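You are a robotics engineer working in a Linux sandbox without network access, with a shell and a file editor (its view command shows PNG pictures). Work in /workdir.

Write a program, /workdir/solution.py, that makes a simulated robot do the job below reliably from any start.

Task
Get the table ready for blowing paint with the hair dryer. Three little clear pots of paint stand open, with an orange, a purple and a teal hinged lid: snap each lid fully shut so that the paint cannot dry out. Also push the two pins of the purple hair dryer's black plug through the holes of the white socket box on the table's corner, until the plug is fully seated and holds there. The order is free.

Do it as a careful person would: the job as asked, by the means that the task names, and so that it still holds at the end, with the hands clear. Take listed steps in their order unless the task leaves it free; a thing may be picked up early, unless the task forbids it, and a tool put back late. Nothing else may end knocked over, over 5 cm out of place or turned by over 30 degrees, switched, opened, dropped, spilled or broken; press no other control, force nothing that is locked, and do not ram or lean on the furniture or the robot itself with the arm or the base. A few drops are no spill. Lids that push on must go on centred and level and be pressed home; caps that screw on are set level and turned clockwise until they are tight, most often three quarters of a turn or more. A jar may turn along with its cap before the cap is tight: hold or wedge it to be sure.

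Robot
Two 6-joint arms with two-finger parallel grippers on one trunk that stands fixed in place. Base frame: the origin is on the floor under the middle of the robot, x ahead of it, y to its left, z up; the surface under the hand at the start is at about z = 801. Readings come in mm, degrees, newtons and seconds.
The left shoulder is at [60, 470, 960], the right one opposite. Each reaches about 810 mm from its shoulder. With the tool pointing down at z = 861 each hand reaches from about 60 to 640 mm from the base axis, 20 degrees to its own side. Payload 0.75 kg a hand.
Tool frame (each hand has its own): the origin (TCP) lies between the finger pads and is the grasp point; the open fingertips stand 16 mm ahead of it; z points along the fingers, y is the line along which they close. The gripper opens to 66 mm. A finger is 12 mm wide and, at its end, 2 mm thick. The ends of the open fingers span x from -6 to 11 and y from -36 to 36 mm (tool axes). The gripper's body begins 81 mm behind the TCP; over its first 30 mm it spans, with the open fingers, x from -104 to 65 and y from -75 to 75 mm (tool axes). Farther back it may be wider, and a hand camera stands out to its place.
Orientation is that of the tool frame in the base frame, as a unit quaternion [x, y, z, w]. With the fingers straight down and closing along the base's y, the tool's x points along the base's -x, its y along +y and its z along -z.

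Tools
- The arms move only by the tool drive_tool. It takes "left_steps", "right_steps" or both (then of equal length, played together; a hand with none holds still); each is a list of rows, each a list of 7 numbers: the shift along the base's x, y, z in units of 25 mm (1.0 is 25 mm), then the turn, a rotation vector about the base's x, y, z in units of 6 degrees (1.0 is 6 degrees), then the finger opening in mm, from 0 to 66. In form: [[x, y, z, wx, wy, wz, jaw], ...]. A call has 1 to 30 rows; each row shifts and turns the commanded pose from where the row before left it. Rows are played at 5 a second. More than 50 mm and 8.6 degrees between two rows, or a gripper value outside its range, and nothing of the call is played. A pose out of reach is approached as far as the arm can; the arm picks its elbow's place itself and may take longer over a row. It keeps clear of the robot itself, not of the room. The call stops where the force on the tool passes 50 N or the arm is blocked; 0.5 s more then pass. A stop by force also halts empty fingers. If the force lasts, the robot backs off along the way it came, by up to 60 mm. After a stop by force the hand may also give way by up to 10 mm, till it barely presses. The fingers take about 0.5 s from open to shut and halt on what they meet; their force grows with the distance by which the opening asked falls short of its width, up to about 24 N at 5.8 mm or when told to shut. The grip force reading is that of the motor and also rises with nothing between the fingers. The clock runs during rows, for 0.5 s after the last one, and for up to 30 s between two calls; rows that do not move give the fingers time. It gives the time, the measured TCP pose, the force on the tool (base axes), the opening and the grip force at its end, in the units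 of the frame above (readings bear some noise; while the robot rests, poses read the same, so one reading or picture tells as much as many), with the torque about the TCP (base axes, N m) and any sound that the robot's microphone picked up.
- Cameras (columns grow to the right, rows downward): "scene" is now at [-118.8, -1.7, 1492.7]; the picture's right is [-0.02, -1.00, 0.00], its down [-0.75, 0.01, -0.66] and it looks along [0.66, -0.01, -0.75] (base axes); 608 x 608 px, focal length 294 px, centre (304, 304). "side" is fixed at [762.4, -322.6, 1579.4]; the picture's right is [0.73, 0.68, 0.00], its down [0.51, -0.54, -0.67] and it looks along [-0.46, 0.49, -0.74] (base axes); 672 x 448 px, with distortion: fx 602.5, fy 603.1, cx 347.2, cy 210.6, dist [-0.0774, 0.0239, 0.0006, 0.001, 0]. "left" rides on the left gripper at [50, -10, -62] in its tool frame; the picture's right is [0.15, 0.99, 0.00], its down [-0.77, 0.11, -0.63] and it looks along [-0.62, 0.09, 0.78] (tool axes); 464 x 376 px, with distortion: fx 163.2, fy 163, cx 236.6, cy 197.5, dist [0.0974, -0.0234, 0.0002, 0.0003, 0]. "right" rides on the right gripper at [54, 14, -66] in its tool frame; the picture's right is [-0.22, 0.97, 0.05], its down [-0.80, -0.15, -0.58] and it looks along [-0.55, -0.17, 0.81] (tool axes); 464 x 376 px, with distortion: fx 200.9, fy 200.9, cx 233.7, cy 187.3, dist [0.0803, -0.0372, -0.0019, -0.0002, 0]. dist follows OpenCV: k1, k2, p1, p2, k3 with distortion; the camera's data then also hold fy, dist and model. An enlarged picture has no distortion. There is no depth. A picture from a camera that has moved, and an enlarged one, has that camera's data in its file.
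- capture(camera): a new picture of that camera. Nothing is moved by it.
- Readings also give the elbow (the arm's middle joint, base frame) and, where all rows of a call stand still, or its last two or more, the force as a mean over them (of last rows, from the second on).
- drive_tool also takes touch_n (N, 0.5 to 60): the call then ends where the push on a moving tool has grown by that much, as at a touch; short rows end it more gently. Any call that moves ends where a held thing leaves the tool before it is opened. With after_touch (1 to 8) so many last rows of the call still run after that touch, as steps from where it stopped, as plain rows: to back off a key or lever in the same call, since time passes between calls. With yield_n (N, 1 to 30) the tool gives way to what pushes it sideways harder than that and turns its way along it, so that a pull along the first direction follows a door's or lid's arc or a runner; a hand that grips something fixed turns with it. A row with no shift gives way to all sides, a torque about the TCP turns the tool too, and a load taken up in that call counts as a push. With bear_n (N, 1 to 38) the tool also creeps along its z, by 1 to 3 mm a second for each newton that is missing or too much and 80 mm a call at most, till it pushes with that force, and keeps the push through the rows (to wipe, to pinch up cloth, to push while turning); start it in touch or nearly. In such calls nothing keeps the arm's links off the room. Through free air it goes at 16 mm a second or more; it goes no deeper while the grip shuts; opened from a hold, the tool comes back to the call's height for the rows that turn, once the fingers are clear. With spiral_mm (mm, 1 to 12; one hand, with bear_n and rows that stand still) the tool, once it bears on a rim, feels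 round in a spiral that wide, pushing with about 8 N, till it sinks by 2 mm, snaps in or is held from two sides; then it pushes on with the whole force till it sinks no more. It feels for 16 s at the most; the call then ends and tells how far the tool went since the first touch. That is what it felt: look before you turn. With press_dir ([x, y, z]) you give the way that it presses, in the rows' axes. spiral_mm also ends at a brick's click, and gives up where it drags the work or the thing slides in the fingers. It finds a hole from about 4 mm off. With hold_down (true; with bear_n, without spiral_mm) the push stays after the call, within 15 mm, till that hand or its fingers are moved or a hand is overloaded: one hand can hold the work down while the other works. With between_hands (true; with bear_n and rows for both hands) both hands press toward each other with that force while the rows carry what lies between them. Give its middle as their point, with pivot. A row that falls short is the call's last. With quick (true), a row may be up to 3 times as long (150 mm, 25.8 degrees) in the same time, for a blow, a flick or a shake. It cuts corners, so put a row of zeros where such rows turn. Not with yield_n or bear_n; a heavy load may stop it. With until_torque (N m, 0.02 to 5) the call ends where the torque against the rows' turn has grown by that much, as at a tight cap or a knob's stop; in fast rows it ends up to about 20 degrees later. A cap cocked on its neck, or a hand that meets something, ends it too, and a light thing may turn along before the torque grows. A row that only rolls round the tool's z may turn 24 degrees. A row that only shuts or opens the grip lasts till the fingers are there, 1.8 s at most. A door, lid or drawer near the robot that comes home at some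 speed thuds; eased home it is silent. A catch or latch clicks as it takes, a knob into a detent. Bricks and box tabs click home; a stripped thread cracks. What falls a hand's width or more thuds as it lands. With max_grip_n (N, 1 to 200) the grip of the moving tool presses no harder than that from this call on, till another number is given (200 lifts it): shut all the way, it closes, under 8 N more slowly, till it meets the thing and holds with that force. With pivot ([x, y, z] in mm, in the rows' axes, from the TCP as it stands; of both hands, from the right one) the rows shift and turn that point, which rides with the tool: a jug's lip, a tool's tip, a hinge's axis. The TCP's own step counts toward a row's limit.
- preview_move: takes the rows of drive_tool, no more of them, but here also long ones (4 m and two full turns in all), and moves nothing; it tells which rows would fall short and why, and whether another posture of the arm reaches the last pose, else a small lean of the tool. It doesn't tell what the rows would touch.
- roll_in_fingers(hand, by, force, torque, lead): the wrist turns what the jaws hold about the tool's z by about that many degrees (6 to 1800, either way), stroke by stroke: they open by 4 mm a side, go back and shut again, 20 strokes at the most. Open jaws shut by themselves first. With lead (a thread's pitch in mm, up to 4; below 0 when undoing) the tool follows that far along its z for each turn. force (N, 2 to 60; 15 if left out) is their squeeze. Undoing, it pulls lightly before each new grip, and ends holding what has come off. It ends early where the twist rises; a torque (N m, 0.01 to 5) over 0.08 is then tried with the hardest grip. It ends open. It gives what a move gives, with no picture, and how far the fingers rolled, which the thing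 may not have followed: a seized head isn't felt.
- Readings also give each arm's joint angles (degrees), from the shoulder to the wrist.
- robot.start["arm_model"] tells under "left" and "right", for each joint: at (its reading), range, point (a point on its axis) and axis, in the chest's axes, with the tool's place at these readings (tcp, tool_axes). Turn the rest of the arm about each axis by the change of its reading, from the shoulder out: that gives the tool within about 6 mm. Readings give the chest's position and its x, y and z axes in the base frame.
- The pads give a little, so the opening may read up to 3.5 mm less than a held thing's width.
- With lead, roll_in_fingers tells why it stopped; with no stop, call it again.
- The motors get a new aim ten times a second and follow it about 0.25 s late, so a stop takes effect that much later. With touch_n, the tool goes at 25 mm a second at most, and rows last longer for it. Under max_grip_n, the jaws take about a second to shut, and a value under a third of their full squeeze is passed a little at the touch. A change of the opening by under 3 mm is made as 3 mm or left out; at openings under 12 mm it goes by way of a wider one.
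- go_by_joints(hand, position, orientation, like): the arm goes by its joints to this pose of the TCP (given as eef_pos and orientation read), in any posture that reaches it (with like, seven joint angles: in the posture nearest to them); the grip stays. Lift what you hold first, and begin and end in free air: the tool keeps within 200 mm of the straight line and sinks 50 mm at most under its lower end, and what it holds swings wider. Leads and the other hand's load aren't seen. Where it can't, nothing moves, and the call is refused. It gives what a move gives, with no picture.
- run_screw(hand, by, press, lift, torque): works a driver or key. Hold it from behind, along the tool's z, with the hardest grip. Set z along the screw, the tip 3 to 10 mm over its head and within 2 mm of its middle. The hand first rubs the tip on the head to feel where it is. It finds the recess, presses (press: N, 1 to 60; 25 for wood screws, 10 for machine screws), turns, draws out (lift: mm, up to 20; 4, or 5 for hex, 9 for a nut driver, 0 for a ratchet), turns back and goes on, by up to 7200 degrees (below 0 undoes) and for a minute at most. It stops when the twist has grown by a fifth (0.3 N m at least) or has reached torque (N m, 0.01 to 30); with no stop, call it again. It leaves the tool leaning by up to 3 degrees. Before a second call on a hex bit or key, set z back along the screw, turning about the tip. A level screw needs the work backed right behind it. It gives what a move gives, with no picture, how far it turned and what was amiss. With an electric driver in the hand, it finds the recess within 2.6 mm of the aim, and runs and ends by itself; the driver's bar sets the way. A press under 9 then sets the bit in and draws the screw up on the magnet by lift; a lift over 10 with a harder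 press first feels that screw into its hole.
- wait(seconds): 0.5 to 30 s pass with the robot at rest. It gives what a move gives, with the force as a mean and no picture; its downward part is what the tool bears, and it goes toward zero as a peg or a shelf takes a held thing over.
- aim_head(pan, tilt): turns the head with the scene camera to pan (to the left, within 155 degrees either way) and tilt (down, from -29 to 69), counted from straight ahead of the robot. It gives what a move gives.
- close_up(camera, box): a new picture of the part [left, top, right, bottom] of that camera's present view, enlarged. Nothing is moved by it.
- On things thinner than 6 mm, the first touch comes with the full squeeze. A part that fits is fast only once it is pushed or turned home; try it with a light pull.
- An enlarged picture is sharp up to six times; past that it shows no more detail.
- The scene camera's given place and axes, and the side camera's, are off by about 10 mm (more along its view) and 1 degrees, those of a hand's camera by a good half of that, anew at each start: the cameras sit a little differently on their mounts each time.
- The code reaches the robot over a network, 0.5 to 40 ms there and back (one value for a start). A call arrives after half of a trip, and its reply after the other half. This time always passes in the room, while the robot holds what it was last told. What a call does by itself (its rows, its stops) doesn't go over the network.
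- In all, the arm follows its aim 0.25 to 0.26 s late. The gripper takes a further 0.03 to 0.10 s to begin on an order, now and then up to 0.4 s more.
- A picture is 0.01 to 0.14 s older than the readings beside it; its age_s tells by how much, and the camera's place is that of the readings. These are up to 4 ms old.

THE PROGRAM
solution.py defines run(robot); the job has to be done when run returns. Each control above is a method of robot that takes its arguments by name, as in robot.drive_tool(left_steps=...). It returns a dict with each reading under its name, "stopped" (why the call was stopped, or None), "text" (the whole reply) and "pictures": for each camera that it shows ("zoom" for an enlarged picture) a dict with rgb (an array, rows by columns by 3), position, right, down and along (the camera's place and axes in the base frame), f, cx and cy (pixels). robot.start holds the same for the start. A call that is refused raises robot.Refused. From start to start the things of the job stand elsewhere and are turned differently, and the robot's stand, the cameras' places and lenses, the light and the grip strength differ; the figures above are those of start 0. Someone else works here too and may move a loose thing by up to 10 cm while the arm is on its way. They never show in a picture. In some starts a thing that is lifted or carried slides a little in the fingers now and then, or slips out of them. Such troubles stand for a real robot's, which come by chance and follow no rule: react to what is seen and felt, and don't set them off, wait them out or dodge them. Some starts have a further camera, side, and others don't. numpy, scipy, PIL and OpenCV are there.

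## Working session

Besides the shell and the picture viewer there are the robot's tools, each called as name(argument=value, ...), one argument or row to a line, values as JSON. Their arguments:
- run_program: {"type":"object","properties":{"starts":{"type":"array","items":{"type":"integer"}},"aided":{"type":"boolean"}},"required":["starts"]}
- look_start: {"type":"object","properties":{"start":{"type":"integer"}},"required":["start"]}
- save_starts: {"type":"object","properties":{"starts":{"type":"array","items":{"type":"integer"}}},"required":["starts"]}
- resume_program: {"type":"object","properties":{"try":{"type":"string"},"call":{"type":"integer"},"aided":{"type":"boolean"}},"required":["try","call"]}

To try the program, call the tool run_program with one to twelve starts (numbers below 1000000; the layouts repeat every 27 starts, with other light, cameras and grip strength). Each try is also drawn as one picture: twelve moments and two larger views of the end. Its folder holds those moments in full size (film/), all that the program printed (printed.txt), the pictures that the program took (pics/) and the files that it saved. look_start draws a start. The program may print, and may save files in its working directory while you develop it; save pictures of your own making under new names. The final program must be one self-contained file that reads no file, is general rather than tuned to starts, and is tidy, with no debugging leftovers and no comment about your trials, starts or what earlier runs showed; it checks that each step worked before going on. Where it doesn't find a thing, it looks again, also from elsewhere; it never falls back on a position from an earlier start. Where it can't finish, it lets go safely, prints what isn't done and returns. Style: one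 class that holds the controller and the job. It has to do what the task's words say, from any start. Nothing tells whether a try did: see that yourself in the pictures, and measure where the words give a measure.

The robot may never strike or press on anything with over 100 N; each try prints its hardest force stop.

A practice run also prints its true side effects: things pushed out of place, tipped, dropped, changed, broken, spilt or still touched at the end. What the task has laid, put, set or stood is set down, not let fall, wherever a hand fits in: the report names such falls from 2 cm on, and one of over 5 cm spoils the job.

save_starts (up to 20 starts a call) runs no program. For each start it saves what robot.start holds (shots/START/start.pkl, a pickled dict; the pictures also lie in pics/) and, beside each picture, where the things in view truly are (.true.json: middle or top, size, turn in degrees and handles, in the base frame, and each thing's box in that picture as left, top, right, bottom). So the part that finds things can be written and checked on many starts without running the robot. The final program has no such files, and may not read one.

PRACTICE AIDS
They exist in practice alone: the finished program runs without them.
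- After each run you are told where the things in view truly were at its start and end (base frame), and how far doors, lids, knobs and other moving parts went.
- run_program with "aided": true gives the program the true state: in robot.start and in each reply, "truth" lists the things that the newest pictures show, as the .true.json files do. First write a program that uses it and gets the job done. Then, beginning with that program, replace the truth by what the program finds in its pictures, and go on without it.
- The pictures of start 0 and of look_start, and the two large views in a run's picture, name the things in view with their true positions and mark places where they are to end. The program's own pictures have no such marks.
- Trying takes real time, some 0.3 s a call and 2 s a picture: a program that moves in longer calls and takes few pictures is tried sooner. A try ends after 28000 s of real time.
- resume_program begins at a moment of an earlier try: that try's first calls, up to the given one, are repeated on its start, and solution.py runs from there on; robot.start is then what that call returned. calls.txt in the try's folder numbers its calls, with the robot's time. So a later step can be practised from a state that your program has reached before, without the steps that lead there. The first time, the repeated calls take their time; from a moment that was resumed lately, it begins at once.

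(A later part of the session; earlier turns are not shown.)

```bash
cd /workdir && cat dev/p4_job.py
```

```text
# ---------------------------------------------------------------- the job

ROUGH_TABLE = 801       # as the task gives it; the hands' cameras measure it
CLUTTER_HEIGHT = 75     # of things near the work whose shape is not known
TRAVEL_HEIGHT = 230     # of the fingertips on long ways

# Grasps, as poses of the tool in the plug's axes, with a cost: across the pins' row at any
# slant, or along the cord's line beside the sleeve.
GRASPS = [(tip_at(np.zeros(3), turn(x=slant) @ turn(z=yaw) @ DOWN) @ shift(z=6), abs(slant) + cost)
          for slant in range(-180, 180, 10) for yaw, cost in ((-90, 0), (90, 25))]


class Job:
    def __init__(self, robot):
        self.robot = robot
        self.state = dict(robot.start)
        self.arms = {hand: describe_arm(robot.start, hand) for hand in HANDS}
        self.lenses = dict(robot.start["pictures"])
        for camera in {"scene", *HANDS} - set(self.lenses):
            self.lenses[camera] = robot.capture(camera=camera)["pictures"][camera]
        self.casts = {camera: colour_cast(lens["rgb"]) for camera, lens in self.lenses.items()}
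        for hand, arm in self.arms.items():
            arm.mount = inv(self.read_tool(hand)) @ camera_pose(self.lenses[hand])
        self.table = ROUGH_TABLE
        self.clicks = 0
        self.working = None     # the hand that is away from its rest
        self.held = None        # the plug's pose in that hand's tool axes
        self.pots = {}
        self.socket = None
        self.clutter = None

    def run(self):
        for hand in HANDS:
            self.calibrate(hand)
        self.survey()
        colours = sorted(LID_HUES, key=lambda c: self.pots[c].pose[0, 3] if c in self.pots else np.inf)
        steps = [(f"shutting the {colour} lid", partial(self.shut_lid, colour)) for colour in colours]
        for name, step in steps + [("seating the plug", self.plug_in)]:
            for _ in range(6):
                try:
                    step()
                    print(f"Done: {name}.")
                    break
                except (RuntimeError, self.robot.Refused) as trouble:
                    print(f"Trouble in {name}: {trouble}.")
                    self.withdraw()
                    self.survey()
            else:
                print(f"NOT DONE: {name}.")
        self.withdraw()

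    # ------------------------------------------------------------ moving

    def read_tool(self, hand):
        tool = shift(*self.state[f"{hand}_eef_pos"])
        tool[:3, :3] = Rotation.from_quat(self.state[f"{hand}_orientation"]).as_matrix()
        return tool

    def joints(self, hand):
        return inverse(self.arms[hand], self.read_tool(hand))

    def tool(self, hand):
        """The tool's pose, corrected by what the hand's camera has shown of the joints' errors."""
        arm = self.arms[hand]
        return forward(arm, self.joints(hand) + arm.offsets)

    def drive(self, hand, rows, **options):
        """Plays rows and tells whether all of them ran."""
        for first in range(0, len(rows), 30):
            reply = self.robot.drive_tool(**{f"{hand}_steps": rows[first:first + 30]}, **options)
            self.state.update(reply)
            self.clicks += "click" in reply["text"] or "snap" in reply["text"]
            if reply["stopped"]:
                self.arms[hand].slack = self.arms[hand].strain = np.zeros(6)
                return False
        return True

    def follow(self, hand, tools, step=30.0, push=0.0):
        """Moves in straight lines through the poses while pushing down with so many newtons."""
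        arm = self.arms[hand]
        joints = self.joints(hand)
        aim, rows = joints + arm.slack * arm.play + arm.strain, []
        for tool in tools:
            goal = (inverse(arm, eased(arm, tool)) - arm.offsets).clip(JOINT_LOW, JOINT_HIGH)
            for onward in straight_path(arm, joints, goal, step):
                arm.slack = SHOULDER_ONLY if push else (arm.slack + 20 * (onward - joints)).clip(-1, 1)
                next_aim = onward + arm.slack * arm.play + lead_for_push(arm, onward, push)
                rows += rows_between(forward(arm, aim), forward(arm, next_aim), arm.jaw)
                joints, aim = onward, next_aim
        if not self.drive(hand, rows + still_rows(arm.jaw, 1)):
            raise RuntimeError(f"the {hand} arm was stopped")
        arm.strain = aim - arm.slack * arm.play - self.joints(hand)

    def move(self, hand, *tools, step=30.0, within=4.0):
        """Moves through free air and corrects until the tool is within so many mm of the last pose.

        What a joint misses after turning back on a short way tells how much play it has.
        """
        arm = self.arms[hand]
        goal = eased(arm, tools[-1])
        for _ in range(4):
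            start, slack, free = self.joints(hand), arm.slack, not arm.strain.any()
            self.follow(hand, tools, step)
            if free and abs(self.joints(hand) - start).max() < 12:
                more = (arm.slack - slack) * arm.strain.clip(-JOINT_PLAY, JOINT_PLAY) / 12
                arm.play = (arm.play + more).clip(0.5 * JOINT_PLAY, 1.8 * JOINT_PLAY)
            arm.strain = np.zeros(6)
            tools, reached = tools[-1:], self.tool(hand)
            error = norm([*(goal - reached)[:3, 3], *turn_between(reached, goal) / 2])
            if error < within:
                return
        if error > within + 12:
            raise RuntimeError(f"the {hand} hand did not get to its aim")

    def press(self, hand, newtons, travel):
        """Pushes straight down, harder and harder, till something clicks or the force is reached."""
        start, clicks, push, sunk = self.tool(hand), self.clicks, 4.0, 0.0
        for _ in range(16):
            self.follow(hand, [shift(z=-sunk - 1) @ start], push=push)
            before, sunk = sunk, (start - self.tool(hand))[2, 3]
            force = self.state[f"{hand}_wrist_force"]
            spare = min(newtons - force[2], 47 - norm(force))
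            if self.clicks > clicks or sunk > travel or spare < 1.5 or push > 1.6 * newtons:
                break
            if sunk - before < 2:
                push += min(9, 0.7 * spare)
        self.follow(hand, [self.tool(hand)], push=1)

    def grip(self, hand, jaw):
        if jaw != self.arms[hand].jaw:
            self.arms[hand].jaw = jaw
            self.drive(hand, still_rows(jaw, 3))

    def raised(self, tool, height):
        """The pose, lifted until the fingertips are at least so high above the table."""
        return shift(z=max(0, self.table + height - apply(tool, FINGERTIP)[2])) @ tool

    def travel(self, hand, tool, height):
        """Brings the hand to the pose over the top of things, with the other hand at rest."""
        if self.working != hand:
            self.withdraw()
            self.working, height = hand, TRAVEL_HEIGHT
        self.move(hand, self.raised(self.tool(hand), height), self.raised(tool, height), tool)

    def rest_pose(self, hand, lean=50):
        x, y, _ = self.arms[hand].shoulder
        return placed(turn(y=-lean) @ DOWN, [x + 340, 1.08 * y, ROUGH_TABLE + 330])

    def withdraw(self):
        """Sets down what the working hand holds and takes that hand to its rest."""
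        hand = self.working
        if hand is None:
            return
        if self.held is not None:
            with suppress(RuntimeError, self.robot.Refused):
                self.set_down(hand)
        for _ in range(3):
            with suppress(RuntimeError, self.robot.Refused):
                self.move(hand, self.raised(self.tool(hand), TRAVEL_HEIGHT), self.rest_pose(hand), within=30)
                self.grip(hand, OPEN)
                break
        self.working = None

    def cost_of(self, hand, tools, opening, obstacles):
        """How badly these poses suit the arm's reach and the room that there is for the hand."""
        arm, worst = self.arms[hand], 0.0
        for wanted in tools:
            tool = eased(arm, wanted)
            body, fingers = apply(tool, BODY_POINTS), finger_points(tool, opening)
            heights = body[:, 2] - self.table
            beside = self.clutter.query(body[:, :2])[0] - 15
            body_gap = min(np.maximum(beside, heights - CLUTTER_HEIGHT).min(), heights.min(),
                           gap(body, obstacles))
            worst = max(worst, norm(turn_between(wanted, tool)) + 5 * overreach(arm, tool)
                        + 3 * max(0, 15 - body_gap) + 3 * max(0, 8 - gap(fingers, obstacles)))
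        return worst

    def obstacles(self, but=None):
        parts = socket_parts(self.socket.pose) if self.socket else []
        return parts + [part for pot in self.pots.values() if pot is not but
                        for part in pot_parts(pot.pose, *pot.extra)]

    # ------------------------------------------------------------ seeing

    def camera(self, name):
        return self.tool(name) @ self.arms[name].mount if name in HANDS else camera_pose(self.lenses[name])

    def look(self, camera, point, radius):
        """An enlarged view of what lies within the radius of the point."""
        lens, pose = self.lenses[camera], self.camera(camera)
        size = np.array(lens["rgb"].shape[1::-1])
        local = apply(inv(pose), point).clip([-np.inf, -np.inf, 20])
        matrix = np.array([[lens["f"], 0, lens["cx"]], [0, lens["f"], lens["cy"]], [0, 0, 1.0]])
        pixel = cv2.projectPoints((local / local[2]).clip(-1.4, 1.4)[None], np.zeros(3), np.zeros(3),
                                  matrix, np.array(lens.get("dist", [0.0] * 5)))[0].ravel()
        half = size * np.clip(lens["f"] * radius / local[2] / size[1], 1 / 12, 1 / 2)
        pixel = pixel.clip(half, size - half)
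        box = [round(float(edge)) for edge in (*(pixel - half), *(pixel + half))]
        picture = self.robot.close_up(camera=camera, box=box)["pictures"]["zoom"]
        view = make_view(picture, pose, self.casts[camera])
        if camera in HANDS:
            view.blockers = finger_parts(self.tool(camera), self.state[f"{camera}_opening"])
        return view

    def calibrate(self, hand):
        """Finds the camera's place on the hand from the fingertips, held up against the room."""
        arm, fits = self.arms[hand], []
        for lean in (50, 60, 40, 70):
            self.move(hand, self.rest_pose(hand, lean), within=30)
            view = self.look(hand, apply(self.tool(hand), FINGERTIP / 2), 46)
            view.pose, view.eye, view.blockers = arm.mount, arm.mount[:3, 3], []
            fits.append(find_fingers(view, self.state[f"{hand}_opening"]))
            if fits[-1].score > 0.5:
                break
        arm.mount = inv(best_of(fits).pose) @ arm.mount

    def note_sighting(self, hand, thing, found, height):
        """Takes over a hand camera's fit of a level thing whose origin is so high above the table."""
        arm = self.arms[hand]
        if norm((found.pose - thing.pose)[:3, 3]) > 12 or not hasattr(thing, "stay"):
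            thing.stay = object()
        seen = inv(self.tool(hand)) @ found.pose
        doubt = np.hypot(found.doubt[:6], [1, 1, 1, 0.3, 0.3, 0.3])
        arm.sightings.append((thing.stay, self.joints(hand), seen, doubt))
        arm.offsets = fit_offsets(arm)
        thing.pose, thing.extra = self.tool(hand) @ seen, found.extra
        self.table = thing.pose[2, 3] - height

    def survey(self):
        """Finds the socket, the pots and the other things on the table in the head camera."""
        wide = self.look("scene", [480, 0, self.table], 430)
        patches = blobs(wide, np.maximum(coloured(wide), white(wide)) > 0.5, self.table + 40)
        self.clutter = KDTree(np.concatenate([patch.points[::7, :2] for patch in patches if patch.area > 300]))
        self.socket = self.socket or self.spot_socket("scene", wide)
        found = {colour: self.spot_pot("scene", wide, colour) for colour in LID_HUES}
        self.pots = {colour: pot for colour, pot in found.items() if pot}

    def spot(self, wide, mask, height, areas, examine):
        """Examines the patches of a fitting size within the arms' reach and returns the best find."""
        middle = np.array([450, 0, self.table])
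        points = [patch.middle for patch in blobs(wide, mask > 0.5, self.table + height)
                  if areas[0] < patch.area < areas[1] and (abs(patch.middle - middle) < [280, 520, 200]).all()]
        fits = []
        for point in sorted(points, key=lambda point: norm(point - middle))[:8]:
            fits.append(examine(point))
            if fits[-1].score > 0.55:
                break
        return best_of(fits) if best_of(fits).score > 0.3 else None

    def spot_socket(self, camera, wide):
        def examine(point):
            return find_socket(self.look(camera, point, 100), upright([point], range(0, 90, 6)), 40, 1)

        return self.spot(wide, white(wide), SOCKET_HEIGHT, (1500, 25000), examine)

    def spot_pot(self, camera, wide, colour):
        def examine(point):
            view = self.look(camera, point, 110)
            guesses = []
            for angle in (0, 30, 60, 90, 105, 120):
                lid = apply(lid_pose(shift(z=POT_HEIGHT), angle), [30, 0, 0])
                there = on_level(view, project(view, point), self.table + lid[2])
                guesses += [(pose @ shift(*[0, 0, POT_HEIGHT] - lid), angle)
                            for pose in upright([there], range(0, 360, 10))]
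            return find_pot(view, colour, guesses, 30, 1)

        return self.spot(wide, coloured(wide, LID_HUES[colour]), 65, (60, 6000), examine)

    def lookouts(self, point):
        """Yields cameras that overlook the point: the fixed ones, then a hand's from three sides."""
        yield from (camera for camera in ("scene", "side") if camera in self.lenses)
        hand = self.nearest_hand(point)
        for x, y in ((0, 0), (60, 130), (60, -130)):
            self.travel(hand, tip_at([point[0] + x, point[1] + y, self.table + TRAVEL_HEIGHT], DOWN), TRAVEL_HEIGHT)
            yield hand

    def nearest_hand(self, point):
        return min(HANDS, key=lambda hand: norm(self.arms[hand].shoulder - point))

    def seek(self, name, spot):
        """Looks for a thing from one lookout after the other."""
        for y in (200, -200):
            point = np.array([450, y, self.table])
            for camera in self.lookouts(point):
                found = spot(camera, self.look(camera, point, 280))
                if found:
                    return found
        raise RuntimeError(f"{name} was not found")

    # ------------------------------------------------------------ the lids

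    def see_pot(self, hand, colour, radius, angles):
        pot = self.pots[colour]
        view = self.look(hand, apply(pot.pose, [-10, 0, 10]), 50 + radius)
        poses = poses_near(view, pot.pose, radius)
        found = find_pot(view, colour, list(product(poses, angles)), radius, 3)
        if found.score < 0.4:
            raise RuntimeError("the pot is not seen where it was")
        self.note_sighting(hand, pot, found, POT_HEIGHT)

    def shut_lid(self, colour):
        """Folds the lid over from behind with the shut fingertips and presses it till it clicks."""
        if colour not in self.pots:
            self.pots[colour] = self.seek(f"the {colour} pot", partial(self.spot_pot, colour=colour))
        pot, clicks = self.pots[colour], self.clicks
        hand = self.nearest_hand(pot.pose[:3, 3])

        def at(x, z, yaw):
            return tip_at(apply(levelled(pot.pose), [x, 0, z]), turn(z=yaw) @ DOWN)

        def lookout(back, z):
            return tip_at(pot.pose[:3, 3] + apply(turn(z=yaw), [-back, 0, z]), turn(z=yaw) @ DOWN)

        def behind():
            return apply(lid_pose(np.eye(4), max(pot.extra[0], 70)), [60, 0, 0])[0] - 22

        def cost(yaw):
            tools = [at(behind(), 42, yaw), at(-10, 35, yaw), at(10, 3, yaw)]
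            return (self.cost_of(hand, tools, 0, self.obstacles(but=pot))
                    + (yaw ** 2 + wrap(2 * (heading(pot.pose[:3, 0]) - yaw)) ** 2 / 4) / 100)

        yaw = min(range(-90, 91, 10), key=cost)
        self.travel(hand, lookout(70, 115), 150)
        self.grip(hand, OPEN)
        self.see_pot(hand, colour, 40, pot.extra[0] + np.array([-6, 0, 6]))
        if pot.extra[0] > 25:
            self.move(hand, at(behind(), 82, yaw))
            self.see_pot(hand, colour, 20, pot.extra[0] + np.array([-6, 0, 6]))
            self.grip(hand, 0)
            self.move(hand, at(behind(), 75, yaw), at(behind(), 42, yaw), step=12, within=3)
            self.move(hand, *(at(x, z, yaw) for x, z in ((-27, 42), (-12, 38), (0, 29), (8, 16), (10, 11))), step=8, within=8)
        for spot in (12, 15, None):
            pot.stay = object()
            self.travel(hand, lookout(60, 75), 115)
            self.grip(hand, OPEN)
            self.see_pot(hand, colour, 20, [0, 8, 16, 24])
            if self.clicks > clicks and pot.extra[0] < 10:
                return
            if spot is None or pot.extra[0] > 35:
                raise RuntimeError("the lid did not snap shut")
            self.grip(hand, 0)
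            self.move(hand, at(spot, 70, yaw), at(spot, 25, yaw), step=15, within=2)
            self.move(hand, at(spot, 11, yaw), step=6, within=2)
            self.press(hand, 45, 20)

    # ------------------------------------------------------------ the plug

    def see_socket(self, hand, radius):
        view = self.look(hand, self.socket.pose[:3, 3], 55 + radius)
        if self.held is not None:
            view.blockers.append((PLUG_BODY, self.tool(hand) @ self.held))
        found = find_socket(view, poses_near(view, self.socket.pose, radius), radius, 3)
        if found.score < 0.35:
            raise RuntimeError("the socket is not seen where it was")
        self.note_sighting(hand, self.socket, found, SOCKET_HEIGHT)
        return min(holes_shown(view, found.pose))

    def inspect_socket(self, hand):
        """Measures the socket from above until its two holes have been seen."""
        shown = 0
        for count, (x, z, yaw) in enumerate(((30, 110, 30), (10, 45, 0), (20, 70, -40), (20, 70, 70))):
            self.travel(hand, tip_at(self.socket.pose[:3, 3] + [x, 0, z], turn(z=yaw) @ DOWN), 145 * (count == 0))
            self.grip(hand, OPEN)
            shown = max(shown, self.see_socket(hand, 15 if count else 40))
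            if count and shown > 0.15:
                return
        raise RuntimeError("the socket's holes are not seen")

    def spot_plug(self, near):
        """Searches the table for the plug, patch by patch outwards from a point."""
        level = self.table + PIN_LENGTH + PLUG_HALF[2]
        tiles = sorted((np.array([x, y, level]) for x in (370, 530, 690) for y in (-380, -220, -60, 100)),
                       key=lambda tile: norm(tile - near))
        fits = []
        for tile in tiles:
            view = self.look("scene", tile, 125)
            view.blockers = socket_parts(self.socket.pose)[:2]
            points = [tile + [x, y, 0] for x in (-55, 0, 55) for y in (-55, 0, 55)]
            fits.append(find_plug(view, upright(points, range(0, 360, 12)), 35))
            fits[-1].pose = placed(fits[-1].pose, on_level(view, project(view, fits[-1].pose[:3, 3]), level))
            if fits[-1].score > 0.6:
                break
        if best_of(fits).score < 0.35:
            raise RuntimeError("the plug was not found")
        return best_of(fits).pose

    def see_plug(self, hand, pose, radius):
        view = self.look(hand, pose[:3, 3], 40 + radius)
        poses = poses_near(view, pose, radius)
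        if radius > 20:
            poses += poses_near(view, pose @ turn(z=180), radius) + upright([pose[:3, 3]], range(0, 360, 10))
        found = find_plug(view, poses, radius)
        if found.score < 0.5:
            raise RuntimeError("the plug is not seen where it was")
        return found.pose

    def see_held_plug(self, hand):
        """Checks that the plug is between the fingers and measures how it sits there."""
        if self.state[f"{hand}_opening"] < 28:
            self.held = None
            self.grip(hand, 30)
            raise RuntimeError("the plug is not in the fingers")
        pose = self.tool(hand) @ self.held
        view = self.look(hand, pose[:3, 3], 45)
        poses = [placed(turn(*slant * self.tool(hand)[:3, 1]) @ pose, point)
                 for point in along_sight(view, pose[:3, 3], (-8, -4, 0, 4, 8)) for slant in (-16, -8, 0, 8, 16)]
        found = find_plug(view, poses, 10, keep=6)
        if found.score < 0.45:
            raise RuntimeError("the plug is not seen in the fingers")
        self.held = inv(self.tool(hand)) @ found.pose

    def plan_grasp(self, hand, plug):
        """The best grasp, the opening for it, and the plug's turn in the socket."""
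        plans = []
        for grasp, cost in GRASPS:
            if tilt(plug @ grasp) < 120 or tilt(grasp) < 120:
                continue
            pick = min((self.cost_of(hand, [plug @ grasp], opening, self.obstacles()) + 54 - opening, opening)
                       for opening in (54, 49, 44))
            seats = []
            for way in (0, 180):
                seat = self.socket.pose @ turn(z=way) @ shift(z=PLUG_HALF[2])
                seats.append((self.cost_of(hand, [seat @ grasp], 36, []) + 15 * seat[0, 1], way))
            plans.append((cost + pick[0] + min(seats)[0] + (180 - tilt(plug @ grasp)) / 2, grasp, pick[1], min(seats)[1]))
        return min(plans, key=lambda plan: plan[0])[1:]

    def pick_plug(self, hand, plug):
        grasp, opening, way = self.plan_grasp(hand, plug)
        self.travel(hand, shift(z=100) @ plug @ grasp, 130)
        plug = self.see_plug(hand, plug, 40)
        grasp, opening, way = self.plan_grasp(hand, plug)
        self.move(hand, shift(z=100) @ plug @ grasp, shift(z=60) @ plug @ grasp)
        plug = self.see_plug(hand, plug, 15)
        self.grip(hand, opening)
        self.move(hand, shift(z=28) @ plug @ grasp, step=12, within=2)
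        plug = self.see_plug(hand, plug, 8)
        self.move(hand, shift(z=24) @ plug @ grasp, plug @ grasp, step=8, within=2)
        self.grip(hand, 0)
        self.held = inv(self.tool(hand)) @ plug
        self.see_held_plug(hand)
        return way

    def set_down(self, hand):
        self.held = None
        self.grip(hand, 54)

    def over_socket(self, way, height):
        """The tool's pose for the tips of the held plug's pins to be so high above the holes."""
        seat = self.socket.pose @ turn(z=way) @ shift(z=PLUG_HALF[2] + PIN_LENGTH + height)
        return seat @ inv(self.held)

    def pin_depth(self, hand):
        plug = inv(self.socket.pose) @ self.tool(hand) @ self.held
        return PLUG_HALF[2] + PIN_LENGTH - plug[2, 3]

    def insert_plug(self, hand, way):
        self.move(hand, shift(z=SOCKET_HEIGHT + 20) @ self.tool(hand), step=15)
        self.see_held_plug(hand)
        self.move(hand, self.over_socket(way, 20), step=15)
        for attempt in range(4):
            for height in (9, 4):
                self.see_held_plug(hand)
                self.see_socket(hand, 8)
                self.move(hand, self.over_socket(way, height), step=6, within=1)
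            self.follow(hand, [self.over_socket(way, -11)], 2)
            if self.pin_depth(hand) > 6:
                break
            self.follow(hand, [shift(z=14) @ self.tool(hand)], 6)
        else:
            raise RuntimeError("the pins did not find the holes")
        for push in (5, 15, 25):
            self.follow(hand, [self.over_socket(way, -PIN_LENGTH)], 3, push)
        self.follow(hand, [self.tool(hand)])
        self.held = None
        self.grip(hand, 54)

    def press_plug(self, hand, way):
        def at(z):
            return tip_at(apply(self.socket.pose, [0, 0, 2 * PLUG_HALF[2] + z]), DOWN)

        self.move(hand, shift(z=50) @ self.tool(hand), at(35), step=12)
        self.grip(hand, OPEN)
        seat = self.socket.pose @ turn(z=way) @ shift(z=PLUG_HALF[2])
        plug = inv(seat) @ self.see_plug(hand, seat, 12)
        if norm(plug[:2, 3]) > 5 or plug[2, 3] > 13 or tilt(plug) > 10:
            raise RuntimeError("the plug does not stand in the holes")
        self.grip(hand, 0)
        self.move(hand, at(max(plug[2, 3], 0) + 8), step=12, within=2)
        for push in (0, 15, 28, 36):
            self.follow(hand, [at(0)], 3, push)
        self.follow(hand, [at(10)], 4)
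        self.move(hand, at(35), step=12)
        self.grip(hand, OPEN)
        plug = inv(seat) @ self.see_plug(hand, seat, 12)
        if norm(plug[:2, 3]) > 5 or plug[2, 3] > 3:
            raise RuntimeError("the plug is not fully seated")

    def plug_in(self):
        self.socket = self.socket or self.seek("the socket", self.spot_socket)
        hand = self.nearest_hand(self.socket.pose[:3, 3])
        self.withdraw()
        plug = self.spot_plug(self.socket.pose[:3, 3] + [80, 80, 0])
        self.inspect_socket(hand)
        way = self.pick_plug(hand, plug)
        self.insert_plug(hand, way)
        self.press_plug(hand, way)


def run(robot):
    Job(robot).run()
```

```bash
cd /workdir && cat dev/shim.py dev/ed.py dev/rs.py mk.sh mont.py
```

```text
# ---- practice shim
import time as _time, pickle as _pickle, traceback as _tb, sys as _sys, builtins as _bi
np.set_printoptions(precision=1, suppress=True, linewidth=200)
_G = SimpleNamespace(T={}, n=0, calls=0, moves=[], views=[], job=None, cam=None)
def _p(*a):
    with open('dbg.txt','a') as f: _bi.print('#%d'%_G.calls,*a,file=f)
def print(*a): _p('>>',*a); _bi.print(*a) if a[0].startswith('NOT') else 0
class _Robot:
    def __init__(s, r): s.r=r; s.start=r.start; s.Refused=r.Refused; s._t(r.start)
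    def _t(s, r):
        for t in r.get('truth', None) or []: _G.T[t['name']]=t
        return r
    def __getattr__(s, n):
        def f(**k):
            _G.calls+=1; r=s._t(getattr(s.r,n)(**k)); _G.cam=k.get('camera',_G.cam)
            x=[l for l in r['text'].split('\n') if 'heard' in l]
            if r['stopped'] or x: _p('   !!',n,r['stopped'],x)
            return r
        return f
def _draw(v,parts,tag,gamma=0.6):
    im=(255*(v.rgb[...,::-1]/255.)**gamma).astype(np.uint8).copy()
    if parts:
        for p in outline(v,parts,2.5 if v.rgb.shape[0]<500 else 4).pixels:
            if np.abs(p).max()<5000: cv2.circle(im,(int(p[0]*16),int(p[1]*16)),14,(0,255,0),-1,cv2.LINE_AA,4)
    cv2.putText(im,tag,(4,im.shape[0]-8),0,0.7,(0,255,255),2)
    cv2.imwrite('v%03d_%s.jpg'%(_G.calls,tag.split()[0]),im)
def _true(n):
    if n in LID_HUES and n+' pot lid' in _G.T:
        t=_G.T[n+' pot lid']; a=t['axis']; return shift(*t['pivot'])@turn(z=np.degrees(np.arctan2(a[0],-a[1])))@inv(HINGE),t['now']
    if n=='socket' and 'table socket' in _G.T: t=_G.T['table socket']; return shift(*t['centre'])@shift(z=11)@turn(z=t['yaw']),0
    if n=='plug' and 'hair dryer plug' in _G.T: t=_G.T['hair dryer plug']; return shift(*t['centre'])@shift(z=9.5)@turn(z=t['yaw']),t['tilt']
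def _wrapfind(name,parts):
    g=globals()['find_'+name]
    def f(view,*a,**k):
        t0=_time.process_time(); r=g(view,*a,**k); n=a[0] if name=='pot' else name; T=_true(n)
        _draw(view,parts(r,*a) if r.score else None,'%s %.2f'%(n,r.score))
        _p(n,_G.cam,'%.2f'%r.score,r.pose[:3,3],'yaw %.1f tilt %.1f'%(heading(r.pose[:3,0]),tilt(r.pose)),getattr(r,'extra',''),*(('ERR',(r.pose-T[0])[:3,3],turn_between(T[0],r.pose),T[1]) if T else ()),'%.1fs'%(_time.process_time()-t0))
        _G.views.append(dict(call=_G.calls,name=name,cam=_G.cam,f=view.f,centre=view.centre,pose=view.pose,cast=_G.job.casts[_G.cam],blockers=view.blockers,png=cv2.imencode('.png',view.rgb)[1],a=a,k=k,r=dict(vars(r)),T=T))
        return r
    globals()['find_'+name]=f
_wrapfind('fingers',lambda r,w:finger_parts(r.pose,w,FINGER_ENDS)); _wrapfind('socket',lambda r,*a:socket_parts(r.pose))
_wrapfind('pot',lambda r,*a:pot_parts(r.pose,*r.extra)); _wrapfind('plug',lambda r,*a:plug_parts(r.pose))
_follow=Job.follow
def _f(j,h,tools,step=30.,push=0.,**k):
    arm=j.arms[h]; play=arm.play.copy(); q0=j.joints(h); r=_follow(j,h,tools,step,push,**k); by=_sys._getframe(1).f_code.co_name
    e=apply(j.tool(h),FINGERTIP)-apply(tools[-1],FINGERTIP); _G.moves.append((_G.calls,h,by,q0,j.joints(h),play,(arm.slack,arm.strain),e))
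    if by!='move':
        x=''
        if 0:
            j.look('scene',apply(j.tool(h),FINGERTIP),300); j.look(h,apply(j.tool(h),FINGERTIP),60); x=[(_G.T.get(c+'-lidded pot',{}).get('tilt'),_G.T.get(c+' pot lid',{}).get('now')) for c in LID_HUES]
        _p('  ',by,'push',push,'miss',e,'F',np.array(j.state[h+'_wrist_force']),'lean %.0f'%(180-tilt(j.tool(h))),'depth %.1f'%j.pin_depth(h) if j.held is not None else '',x)
    return r
Job.follow=_f
_held=Job.see_held_plug
def _h(j,h,*a):
    r=_held(j,h,*a); _p('   held',j.held[:3,3],turn_between(turn(z=-90)@DOWN,j.held),'open',j.state[h+'_opening']); return r
Job.see_held_plug=_h
def run(robot):
    try:
        _G.job=Job(_Robot(robot)); globals().get('_main',Job.run)(_G.job)
    finally: _pickle.dump((_G.moves,_G.views),open('log.pkl','wb'))
import re
def sub(f,a,b,n=1):
    s=open('/workdir/dev/'+f).read(); assert s.count(a)>=1,(f,a); assert n!=1 or s.count(a)==1,('many',a); open('/workdir/dev/'+f,'w').write(s.replace(a,b))
def fn(f,name,new):
    "replace function/method `name` by new text"
    s=open('/workdir/dev/'+f).read(); m=re.search(r'^( *)def '+name+r'\(',s,re.M); assert m,name
    e=re.search(r'\n+(?= {0,%d}\S)|\n*\Z'%len(m.group(1)),s[m.end():])
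    open('/workdir/dev/'+f,'w').write(s[:m.start()]+new.strip('\n')+s[m.end()+e.start():])
"summary of runs: rs.py NNN"
import sys,glob,re,pickle,numpy as np
np.set_printoptions(precision=2,suppress=True,linewidth=200)
for r in sorted(glob.glob(f'/workdir/runs/{sys.argv[1]}*'),key=lambda s:(s.split('/')[-1][:3],int(re.findall(r'start(\d+)',s)[0]))):
    L=open(r+'/dbg.txt').read().split('\n'); o=[]
    for i,l in enumerate(L):
        if '!!' in l:
            m=re.search(r'F \[(.*?)\]',L[i+1]); w=re.search(r"heard: (.*?)'",l)
            o.append((w.group(1) if w else 'STOP'+l.split()[0])+('@%.0f'%float(m.group(1).split()[2]) if m and 'press' in L[i+1] else l.split()[0]))
        if '>>' in l: o.append('OK' if 'Done' in l else '\n      '+l.replace('>> Trouble in ','').replace('shutting the ','').replace('seating the ',''))
    sc=lambda pat:[float(l.split()[3]) for l in L if re.match(r'#\d+ '+pat,l)] or [0]
    print(r.split('/')[-1],'pot%.2f sock%.2f plug%.2f scene%.2f/%d fing%.2f'%(min(sc('(teal|orange|purple) (left|right)')),min(sc('socket (left|right)')),min(sc('plug (left|right)')),max(sc('plug scene')),len(sc('plug scene')),min(sc('fingers'))),'ins',[float(l.split('depth')[1].split()[0]) for l in L if 'insert_plug' in l],' '.join(o))
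#!/bin/bash
# usage: mk.sh files...   (joined after p1, p2, p3)
cd /workdir/dev; cat p1_vision.py p2_find.py p3_arm.py "$@" > ../solution.py; python -m py_compile ../solution.py && rm -rf ../__pycache__
import cv2,numpy as np,sys,glob,os
def mont(files,out='/workdir/pics/m.png',cols=3,w=460,h=None,gamma=1.0,labels=None):
    ims=[]
    for k,f in enumerate(files):
        im=cv2.imread(f) if isinstance(f,str) else f
        if im.ndim==2: im=cv2.cvtColor(im,cv2.COLOR_GRAY2BGR)
        s=w/im.shape[1]; im=cv2.resize(im,(w,int(im.shape[0]*s)),interpolation=cv2.INTER_AREA if s<1 else cv2.INTER_CUBIC)
        if gamma!=1: im=(255*(im/255.)**gamma).astype(np.uint8)
        lab=labels[k] if labels else (os.path.basename(f) if isinstance(f,str) else '')
        cv2.putText(im,str(lab),(3,12),0,0.4,(0,255,255),1)
        ims.append(im)
    rows=[]
    for i in range(0,len(ims),cols):
        r=ims[i:i+cols]; H=max(x.shape[0] for x in r)
        r=[np.pad(x,((0,H-x.shape[0]),(0,0),(0,0))) for x in r]
        while len(r)<cols:r.append(np.zeros((H,w,3),np.uint8))
        rows.append(np.hstack(r))
    cv2.imwrite(out,np.vstack(rows))
if __name__=='__main__':
    mont(sys.argv[4:],cols=int(sys.argv[1]),w=int(sys.argv[2]),gamma=float(sys.argv[3]))
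```

```bash
cd /workdir && python dev/rs.py 012; sed -n 1,200p runs/012_start1/dbg.txt | awk '{n=substr($1,2)+0} n>=70 && n<=145' | cut -c1-200
```

```text
012_start1 pot0.60 sock0.66 plug0.73 scene0.57/12 fing0.66 ins [9.9, 16.9, 17.9, 20.8, 20.9] click@35 OK click@40 OK STOP#92#92 
      #92 purple lid: the left arm was stopped. click#117 
      #117 purple lid: the left arm was stopped. STOP#142#142 
      #142 purple lid: the left arm was stopped. STOP#167#167 
      #167 purple lid: the left arm was stopped. 
      #178 purple lid: the left hand did not get to its aim. STOP#214#214 
      #214 purple lid: the left arm was stopped. 
      #220 >> NOT DONE: purple lid. snap#266 OK
012_start2 pot0.18 sock0.70 plug0.71 scene0.69/4 fing0.68 ins [9.7, 16.7, 18.7, 21.6, 22.4] click@17 OK click@18 OK 
      #68 purple lid: the pot is not seen where it was. 
      #76 purple lid: the pot is not seen where it was. 
      #85 purple lid: the pot is not seen where it was. 
      #93 purple lid: the pot is not seen where it was. 
      #101 purple lid: the pot is not seen where it was. 
      #111 purple lid: the pot is not seen where it was. 
      #116 >> NOT DONE: purple lid. STOP#134#134 
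      #134 plug: the right arm was stopped. snap#180 OK
012_start3 pot0.75 sock0.73 plug0.39 scene0.58/72 fing0.65 ins [] click@34 OK click@35 OK click@39 OK 
      #107 plug: the plug is not seen where it was. 
      #134 plug: the plug is not seen where it was. 
      #166 plug: the plug is not seen where it was. 
      #195 plug: the plug is not seen where it was. 
      #222 plug: the plug is not seen where it was. 
      #249 plug: the plug is not seen where it was. 
      #255 >> NOT DONE: plug.
012_start4 pot0.65 sock0.64 plug0.76 scene0.73/3 fing0.64 ins [10.4, 17.7, 20.5, 23.1, 23.1] click@37 OK click@18 OK click@31 OK snap#142 OK
012_start5 pot0.64 sock0.71 plug0.74 scene0.60/1 fing0.56 ins [8.3, 13.9, 14.8, 15.8, 15.7] click@18 OK click@30 OK click@31 OK snap@32 OK
012_start6 pot0.61 sock0.63 plug0.43 scene0.59/72 fing0.64 ins [] click@22 OK click@40 OK click@28 OK 
      #110 plug: the plug is not seen where it was. 
      #134 plug: the plug is not seen where it was. 
      #158 plug: the plug is not seen where it was. 
      #184 plug: the plug is not seen where it was. 
      #212 plug: the plug is not seen where it was. 
      #239 plug: the plug is not seen where it was. 
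      #244 >> NOT DONE: plug.
012_start7 pot0.72 sock0.31 plug0.45 scene0.85/7 fing0.65 ins [9.6, 16.6, 17.9, 19.4, 19.2] click@32 OK click@29 OK STOP#110#110 
      #110 purple lid: the left arm was stopped. STOP#137#137 
      #137 purple lid: the left arm was stopped. STOP#159#159 
      #159 purple lid: the left arm was stopped. STOP#182#182 
      #182 purple lid: the left arm was stopped. click#222 
      #222 purple lid: the left arm was stopped. STOP#262#262 
      #262 purple lid: the left arm was stopped. 
      #268 >> NOT DONE: purple lid. 
      #276 plug: the plug is not seen where it was. snap@20 STOP#333#333 
      #333 plug: the right arm was stopped. 
      #343 plug: the socket is not seen where it was. 
      #352 plug: the socket is not seen where it was. 
      #361 plug: the socket is not seen where it was. 
      #370 plug: the socket is not seen where it was. 
      #375 >> NOT DONE: plug.
012_start8 pot0.13 sock0.64 plug0.69 scene0.61/1 fing0.64 ins [8.9, 16.1, 17.0, 21.3, 21.4] 
      #25 teal lid: the pot is not seen where it was. 
      #35 teal lid: the pot is not seen where it was. 
      #80 teal lid: the lid did not snap shut. 
      #129 teal lid: the lid did not snap shut. 
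      #140 teal lid: the pot is not seen where it was. 
      #184 teal lid: the lid did not snap shut. 
      #192 >> NOT DONE: teal lid. 
      #194 orange lid: the pot is not seen where it was. click@21 OK click@20 OK snap#300 OK
#72 purple left 0.76 [640.9 178.6 846.9] yaw -53.6 tilt 0.5 [90.7] ERR [ 5.7 21.5  6.9] [ 0.5 -0.1  1.6] 90.0 0.4s
#80 purple left 0.81 [641.6 178.3 845.3] yaw -54.3 tilt 2.1 [15.1] ERR [ 6.4 21.2  5.3] [0.5 2.  0.9] 13.6 0.4s
#87    press push 4.0 miss [-2.5  1.4 -4.9] F [ 18.9 -10.8   8.3] lean 23  
#88    press push 4.0 miss [-1.1  0.5  0.9] F [16.5 -9.  10.8] lean 24  
#89    press push 13.0 miss [-3.3  1.4  0.4] F [13.1 -7.2 16. ] lean 23  
#90    press push 22.0 miss [-5.3  2.5  0.3] F [ 27.  -14.6  26.6] lean 23  
#91    press push 26.468278279358458 miss [-8.5  3.8  0.7] F [15.4 -8.2 31.3] lean 22  
#92    !! drive_tool stopped in row 2 (left hand): the force on the tool passed its limit at 50 N (the readings are from after the stop); the commanded pose is now the measured one []
#92 >> Trouble in shutting the purple lid: the left arm was stopped.
#96 orange scene 0.70 [460.7 109.2 853.8] yaw 0.1 tilt 1.0 [-3.9] ERR [-31.    6.4  13.8] [0.1 1.  0.7] -0.0 0.8s
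#97 teal scene 0.78 [441.5 232.8 844.3] yaw -15.8 tilt 2.9 [-0.2] ERR [-24.2   5.    4.3] [-0.9  2.8 -0. ] -0.0 0.8s
#98 purple scene 0.73 [606.5 168.5 837.5] yaw -57.9 tilt 2.3 [4.8] ERR [-23.4   6.6  -2.5] [-1.4  1.9 -1.9] 3.9 0.8s
#101 purple left 0.87 [636.6 183.5 846.6] yaw -54.0 tilt 2.6 [5.7] ERR [ 6.7 21.7  6.6] [0.5 2.5 2. ] 3.9 0.4s
#103 purple left 0.83 [637.5 183.  846.3] yaw -54.5 tilt 2.4 [5.5] ERR [ 7.6 21.1  6.3] [0.5 2.3 1.6] 3.9 0.5s
#113    press push 4.0 miss [-0.7 -0.  -3. ] F [ 22.4 -12.3  13. ] lean 21  
#114    press push 4.0 miss [-0.6 -0.2  1. ] F [12.5 -6.6 12.2] lean 21  
#115    press push 13.0 miss [-2.7  0.6  0.4] F [ 20.9 -10.1  18.9] lean 21  
#116    press push 22.0 miss [-5.4  2.2  0.5] F [ 19.6 -10.9  29.3] lean 21  
#117    !! drive_tool stopped in row 2 (left hand): the force on the tool passed its limit at 50 N (the readings are from after the stop); the commanded pose is now the measured one ['heard: click']
#117 >> Trouble in shutting the purple lid: the left arm was stopped.
#121 orange scene 0.67 [455.5 108.2 860.6] yaw 0.1 tilt 0.6 [-5.3] ERR [-36.2   5.4  20.6] [0.3 0.5 0.7] -0.0 0.8s
#122 teal scene 0.79 [441.6 232.8 844.1] yaw -15.7 tilt 2.9 [-0.2] ERR [-24.1   5.1   4.1] [-0.9  2.8  0. ] -0.0 0.8s
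#123 purple scene 0.77 [601.  176.1 836.6] yaw 162.6 tilt 1.1 [2.2] ERR [-22.9   6.3  -3.4] [  -1.2   -0.7 -141.4] -0.0 0.8s
#128 purple left 0.79 [632.4 191.4 848.4] yaw 159.4 tilt 2.0 [0.3] ERR [ 8.4 21.5  8.4] [  -2.6    0.2 -144.6] -0.0 0.5s
#130 purple left 0.71 [634.1 190.5 847.1] yaw 157.7 tilt 2.1 [-0.3] ERR [10.1 20.6  7.1] [  -2.6    0.9 -146.3] -0.0 0.4s
#137    press push 4.0 miss [-1.7  0.6 -8.2] F [ 22.6 -11.9   8.2] lean 15  
#138    press push 4.0 miss [-1.8  0.5  0.8] F [-24.7  11.7   5.5] lean 14  
#139    press push 13.0 miss [-3.   1.3  0.6] F [18.5 -9.9 22. ] lean 14  
#140    press push 22.0 miss [-5.4  2.3  0.6] F [ 23.1 -11.1  32. ] lean 13  
#141    press push 26.201536626502104 miss [-8.   3.5 -0.1] F [14.5 -6.3 38.6] lean 12  
#142    !! drive_tool stopped in row 2 (left hand): the force on the tool passed its limit at 50 N (the readings are from after the stop); the commanded pose is now the measured one []
#142 >> Trouble in shutting the purple lid: the left arm was stopped.
```

```bash
cd /workdir && ls runs/012_start1 | head -20; cat dev/mv.py; sed -n 85,95p runs/012_start1/calls.txt | cut -c1-400; python dev/mv.py runs/012_start1 80 95; nproc; free -g
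```

```text
calls.txt
dbg.txt
film
film.png
log.pkl
pics
printed.txt
solution.py
v002_fingers.jpg
v004_fingers.jpg
v006_socket.jpg
v007_socket.jpg
v008_orange.jpg
v009_teal.jpg
v010_purple.jpg
v014_teal.jpg
v016_teal.jpg
v024_teal.jpg
v038_teal.jpg
v041_orange.jpg
import sys,pickle,numpy as np
np.set_printoptions(precision=2,suppress=True,linewidth=200)
M,V=pickle.load(open(sys.argv[1]+'/log.pkl','rb'))
for c,h,by,q0,q1,play,r,e in M:
    if int(sys.argv[2])<=c<=int(sys.argv[3]): print(c,h[0],by[:6],q1.round(0),'dir',r[0].round().astype(int),'play',play,'miss',r[1],e.round(1))
85 112.0 s drive_tool
86 113.0 s drive_tool
87 114.0 s drive_tool
88 114.9 s drive_tool
89 115.8 s drive_tool
90 116.8 s drive_tool
91 117.7 s drive_tool
92 118.6 s drive_tool
93 123.6 s drive_tool
94 125.1 s drive_tool
95 125.1 s close_up
82 l move [-27.  65.  29.  -5.  61.   4.] dir [-1  1 -1  1  1 -1] play [0.12 1.39 0.25 0.04 0.18 0.12] miss [ 0.16  0.25 -1.28 -0.12  0.61  0.46] [-2.8 -0.2 -4.7]
83 l move [-27.  66.  28.  -5.  62.   5.] dir [ 1  1 -1 -1  1  1] play [0.12 1.39 0.25 0.04 0.18 0.12] miss [-0.19 -0.2   0.22 -0.11 -0.14 -0.22] [ 1.2  2.3 -1. ]
84 l move [-27.  66.  28.  -5.  62.   5.] dir [-1 -1  1 -1 -1 -1] play [0.12 1.39 0.25 0.05 0.18 0.12] miss [-0.12 -0.31  0.55  0.23 -0.2  -0.34] [ 1.1  0.1 -0.1]
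85 l move [-27.  66.  31.  -5.  59.   4.] dir [-1  1  1  1 -1 -1] play [0.14 1.44 0.33 0.05 0.21 0.17] miss [ 0.08  0.1  -1.19  0.15  0.81  0.05] [-2.2 -0.4 -5.6]
86 l move [-27.  66.  30.  -5.  60.   4.] dir [ 1  1 -1  1  1  0] play [0.14 1.46 0.33 0.05 0.21 0.17] miss [-0.07  0.22 -0.34 -0.12 -0.12  0.1 ] [-0.7  1.7  0.1]
87 l press [-27.  66.  31.  -5.  59.   4.] dir [0 1 0 0 0 0] play [0.14 1.46 0.39 0.05 0.19 0.18] miss [ 0.02  0.62 -0.28 -0.12  0.44  0.03] [-2.5  1.4 -4.9]
88 l press [-27.  66.  31.  -5.  59.   4.] dir [0 1 0 0 0 0] play [0.14 1.46 0.39 0.05 0.19 0.18] miss [ 0.02  0.86  0.23 -0.09  0.18  0.08] [-1.1  0.5  0.9]
89 l press [-27.  65.  33.  -5.  58.   5.] dir [0 1 0 0 0 0] play [0.14 1.46 0.39 0.05 0.19 0.18] miss [ 0.01  3.01 -0.27 -0.06  1.78 -0.13] [-3.3  1.4  0.4]
90 l press [-27.  65.  33.  -5.  59.   5.] dir [0 1 0 0 0 0] play [0.14 1.46 0.39 0.05 0.19 0.18] miss [-0.02  4.62  0.48  0.01  2.2  -0.16] [-5.3  2.5  0.3]
91 l press [-27.  64.  34.  -5.  59.   4.] dir [0 1 0 0 0 0] play [0.14 1.46 0.39 0.05 0.19 0.18] miss [ 0.05  5.98 -0.08 -0.21  2.59 -0.01] [-8.5  3.8  0.7]
93 l move [ 11. -21. 107. -17.  43.  17.] dir [ 1 -1  1 -1  1  1] play [0.14 1.46 0.39 0.05 0.19 0.18] miss [ 0.42  0.19  1.64 -0.46 -0.31  0.79] [ 2.2 -1.2 13.3]
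2
               total        used        free      shared  buff/cache   available
Mem:               3           0           3           0           0           3
Swap:              0           0           0
```

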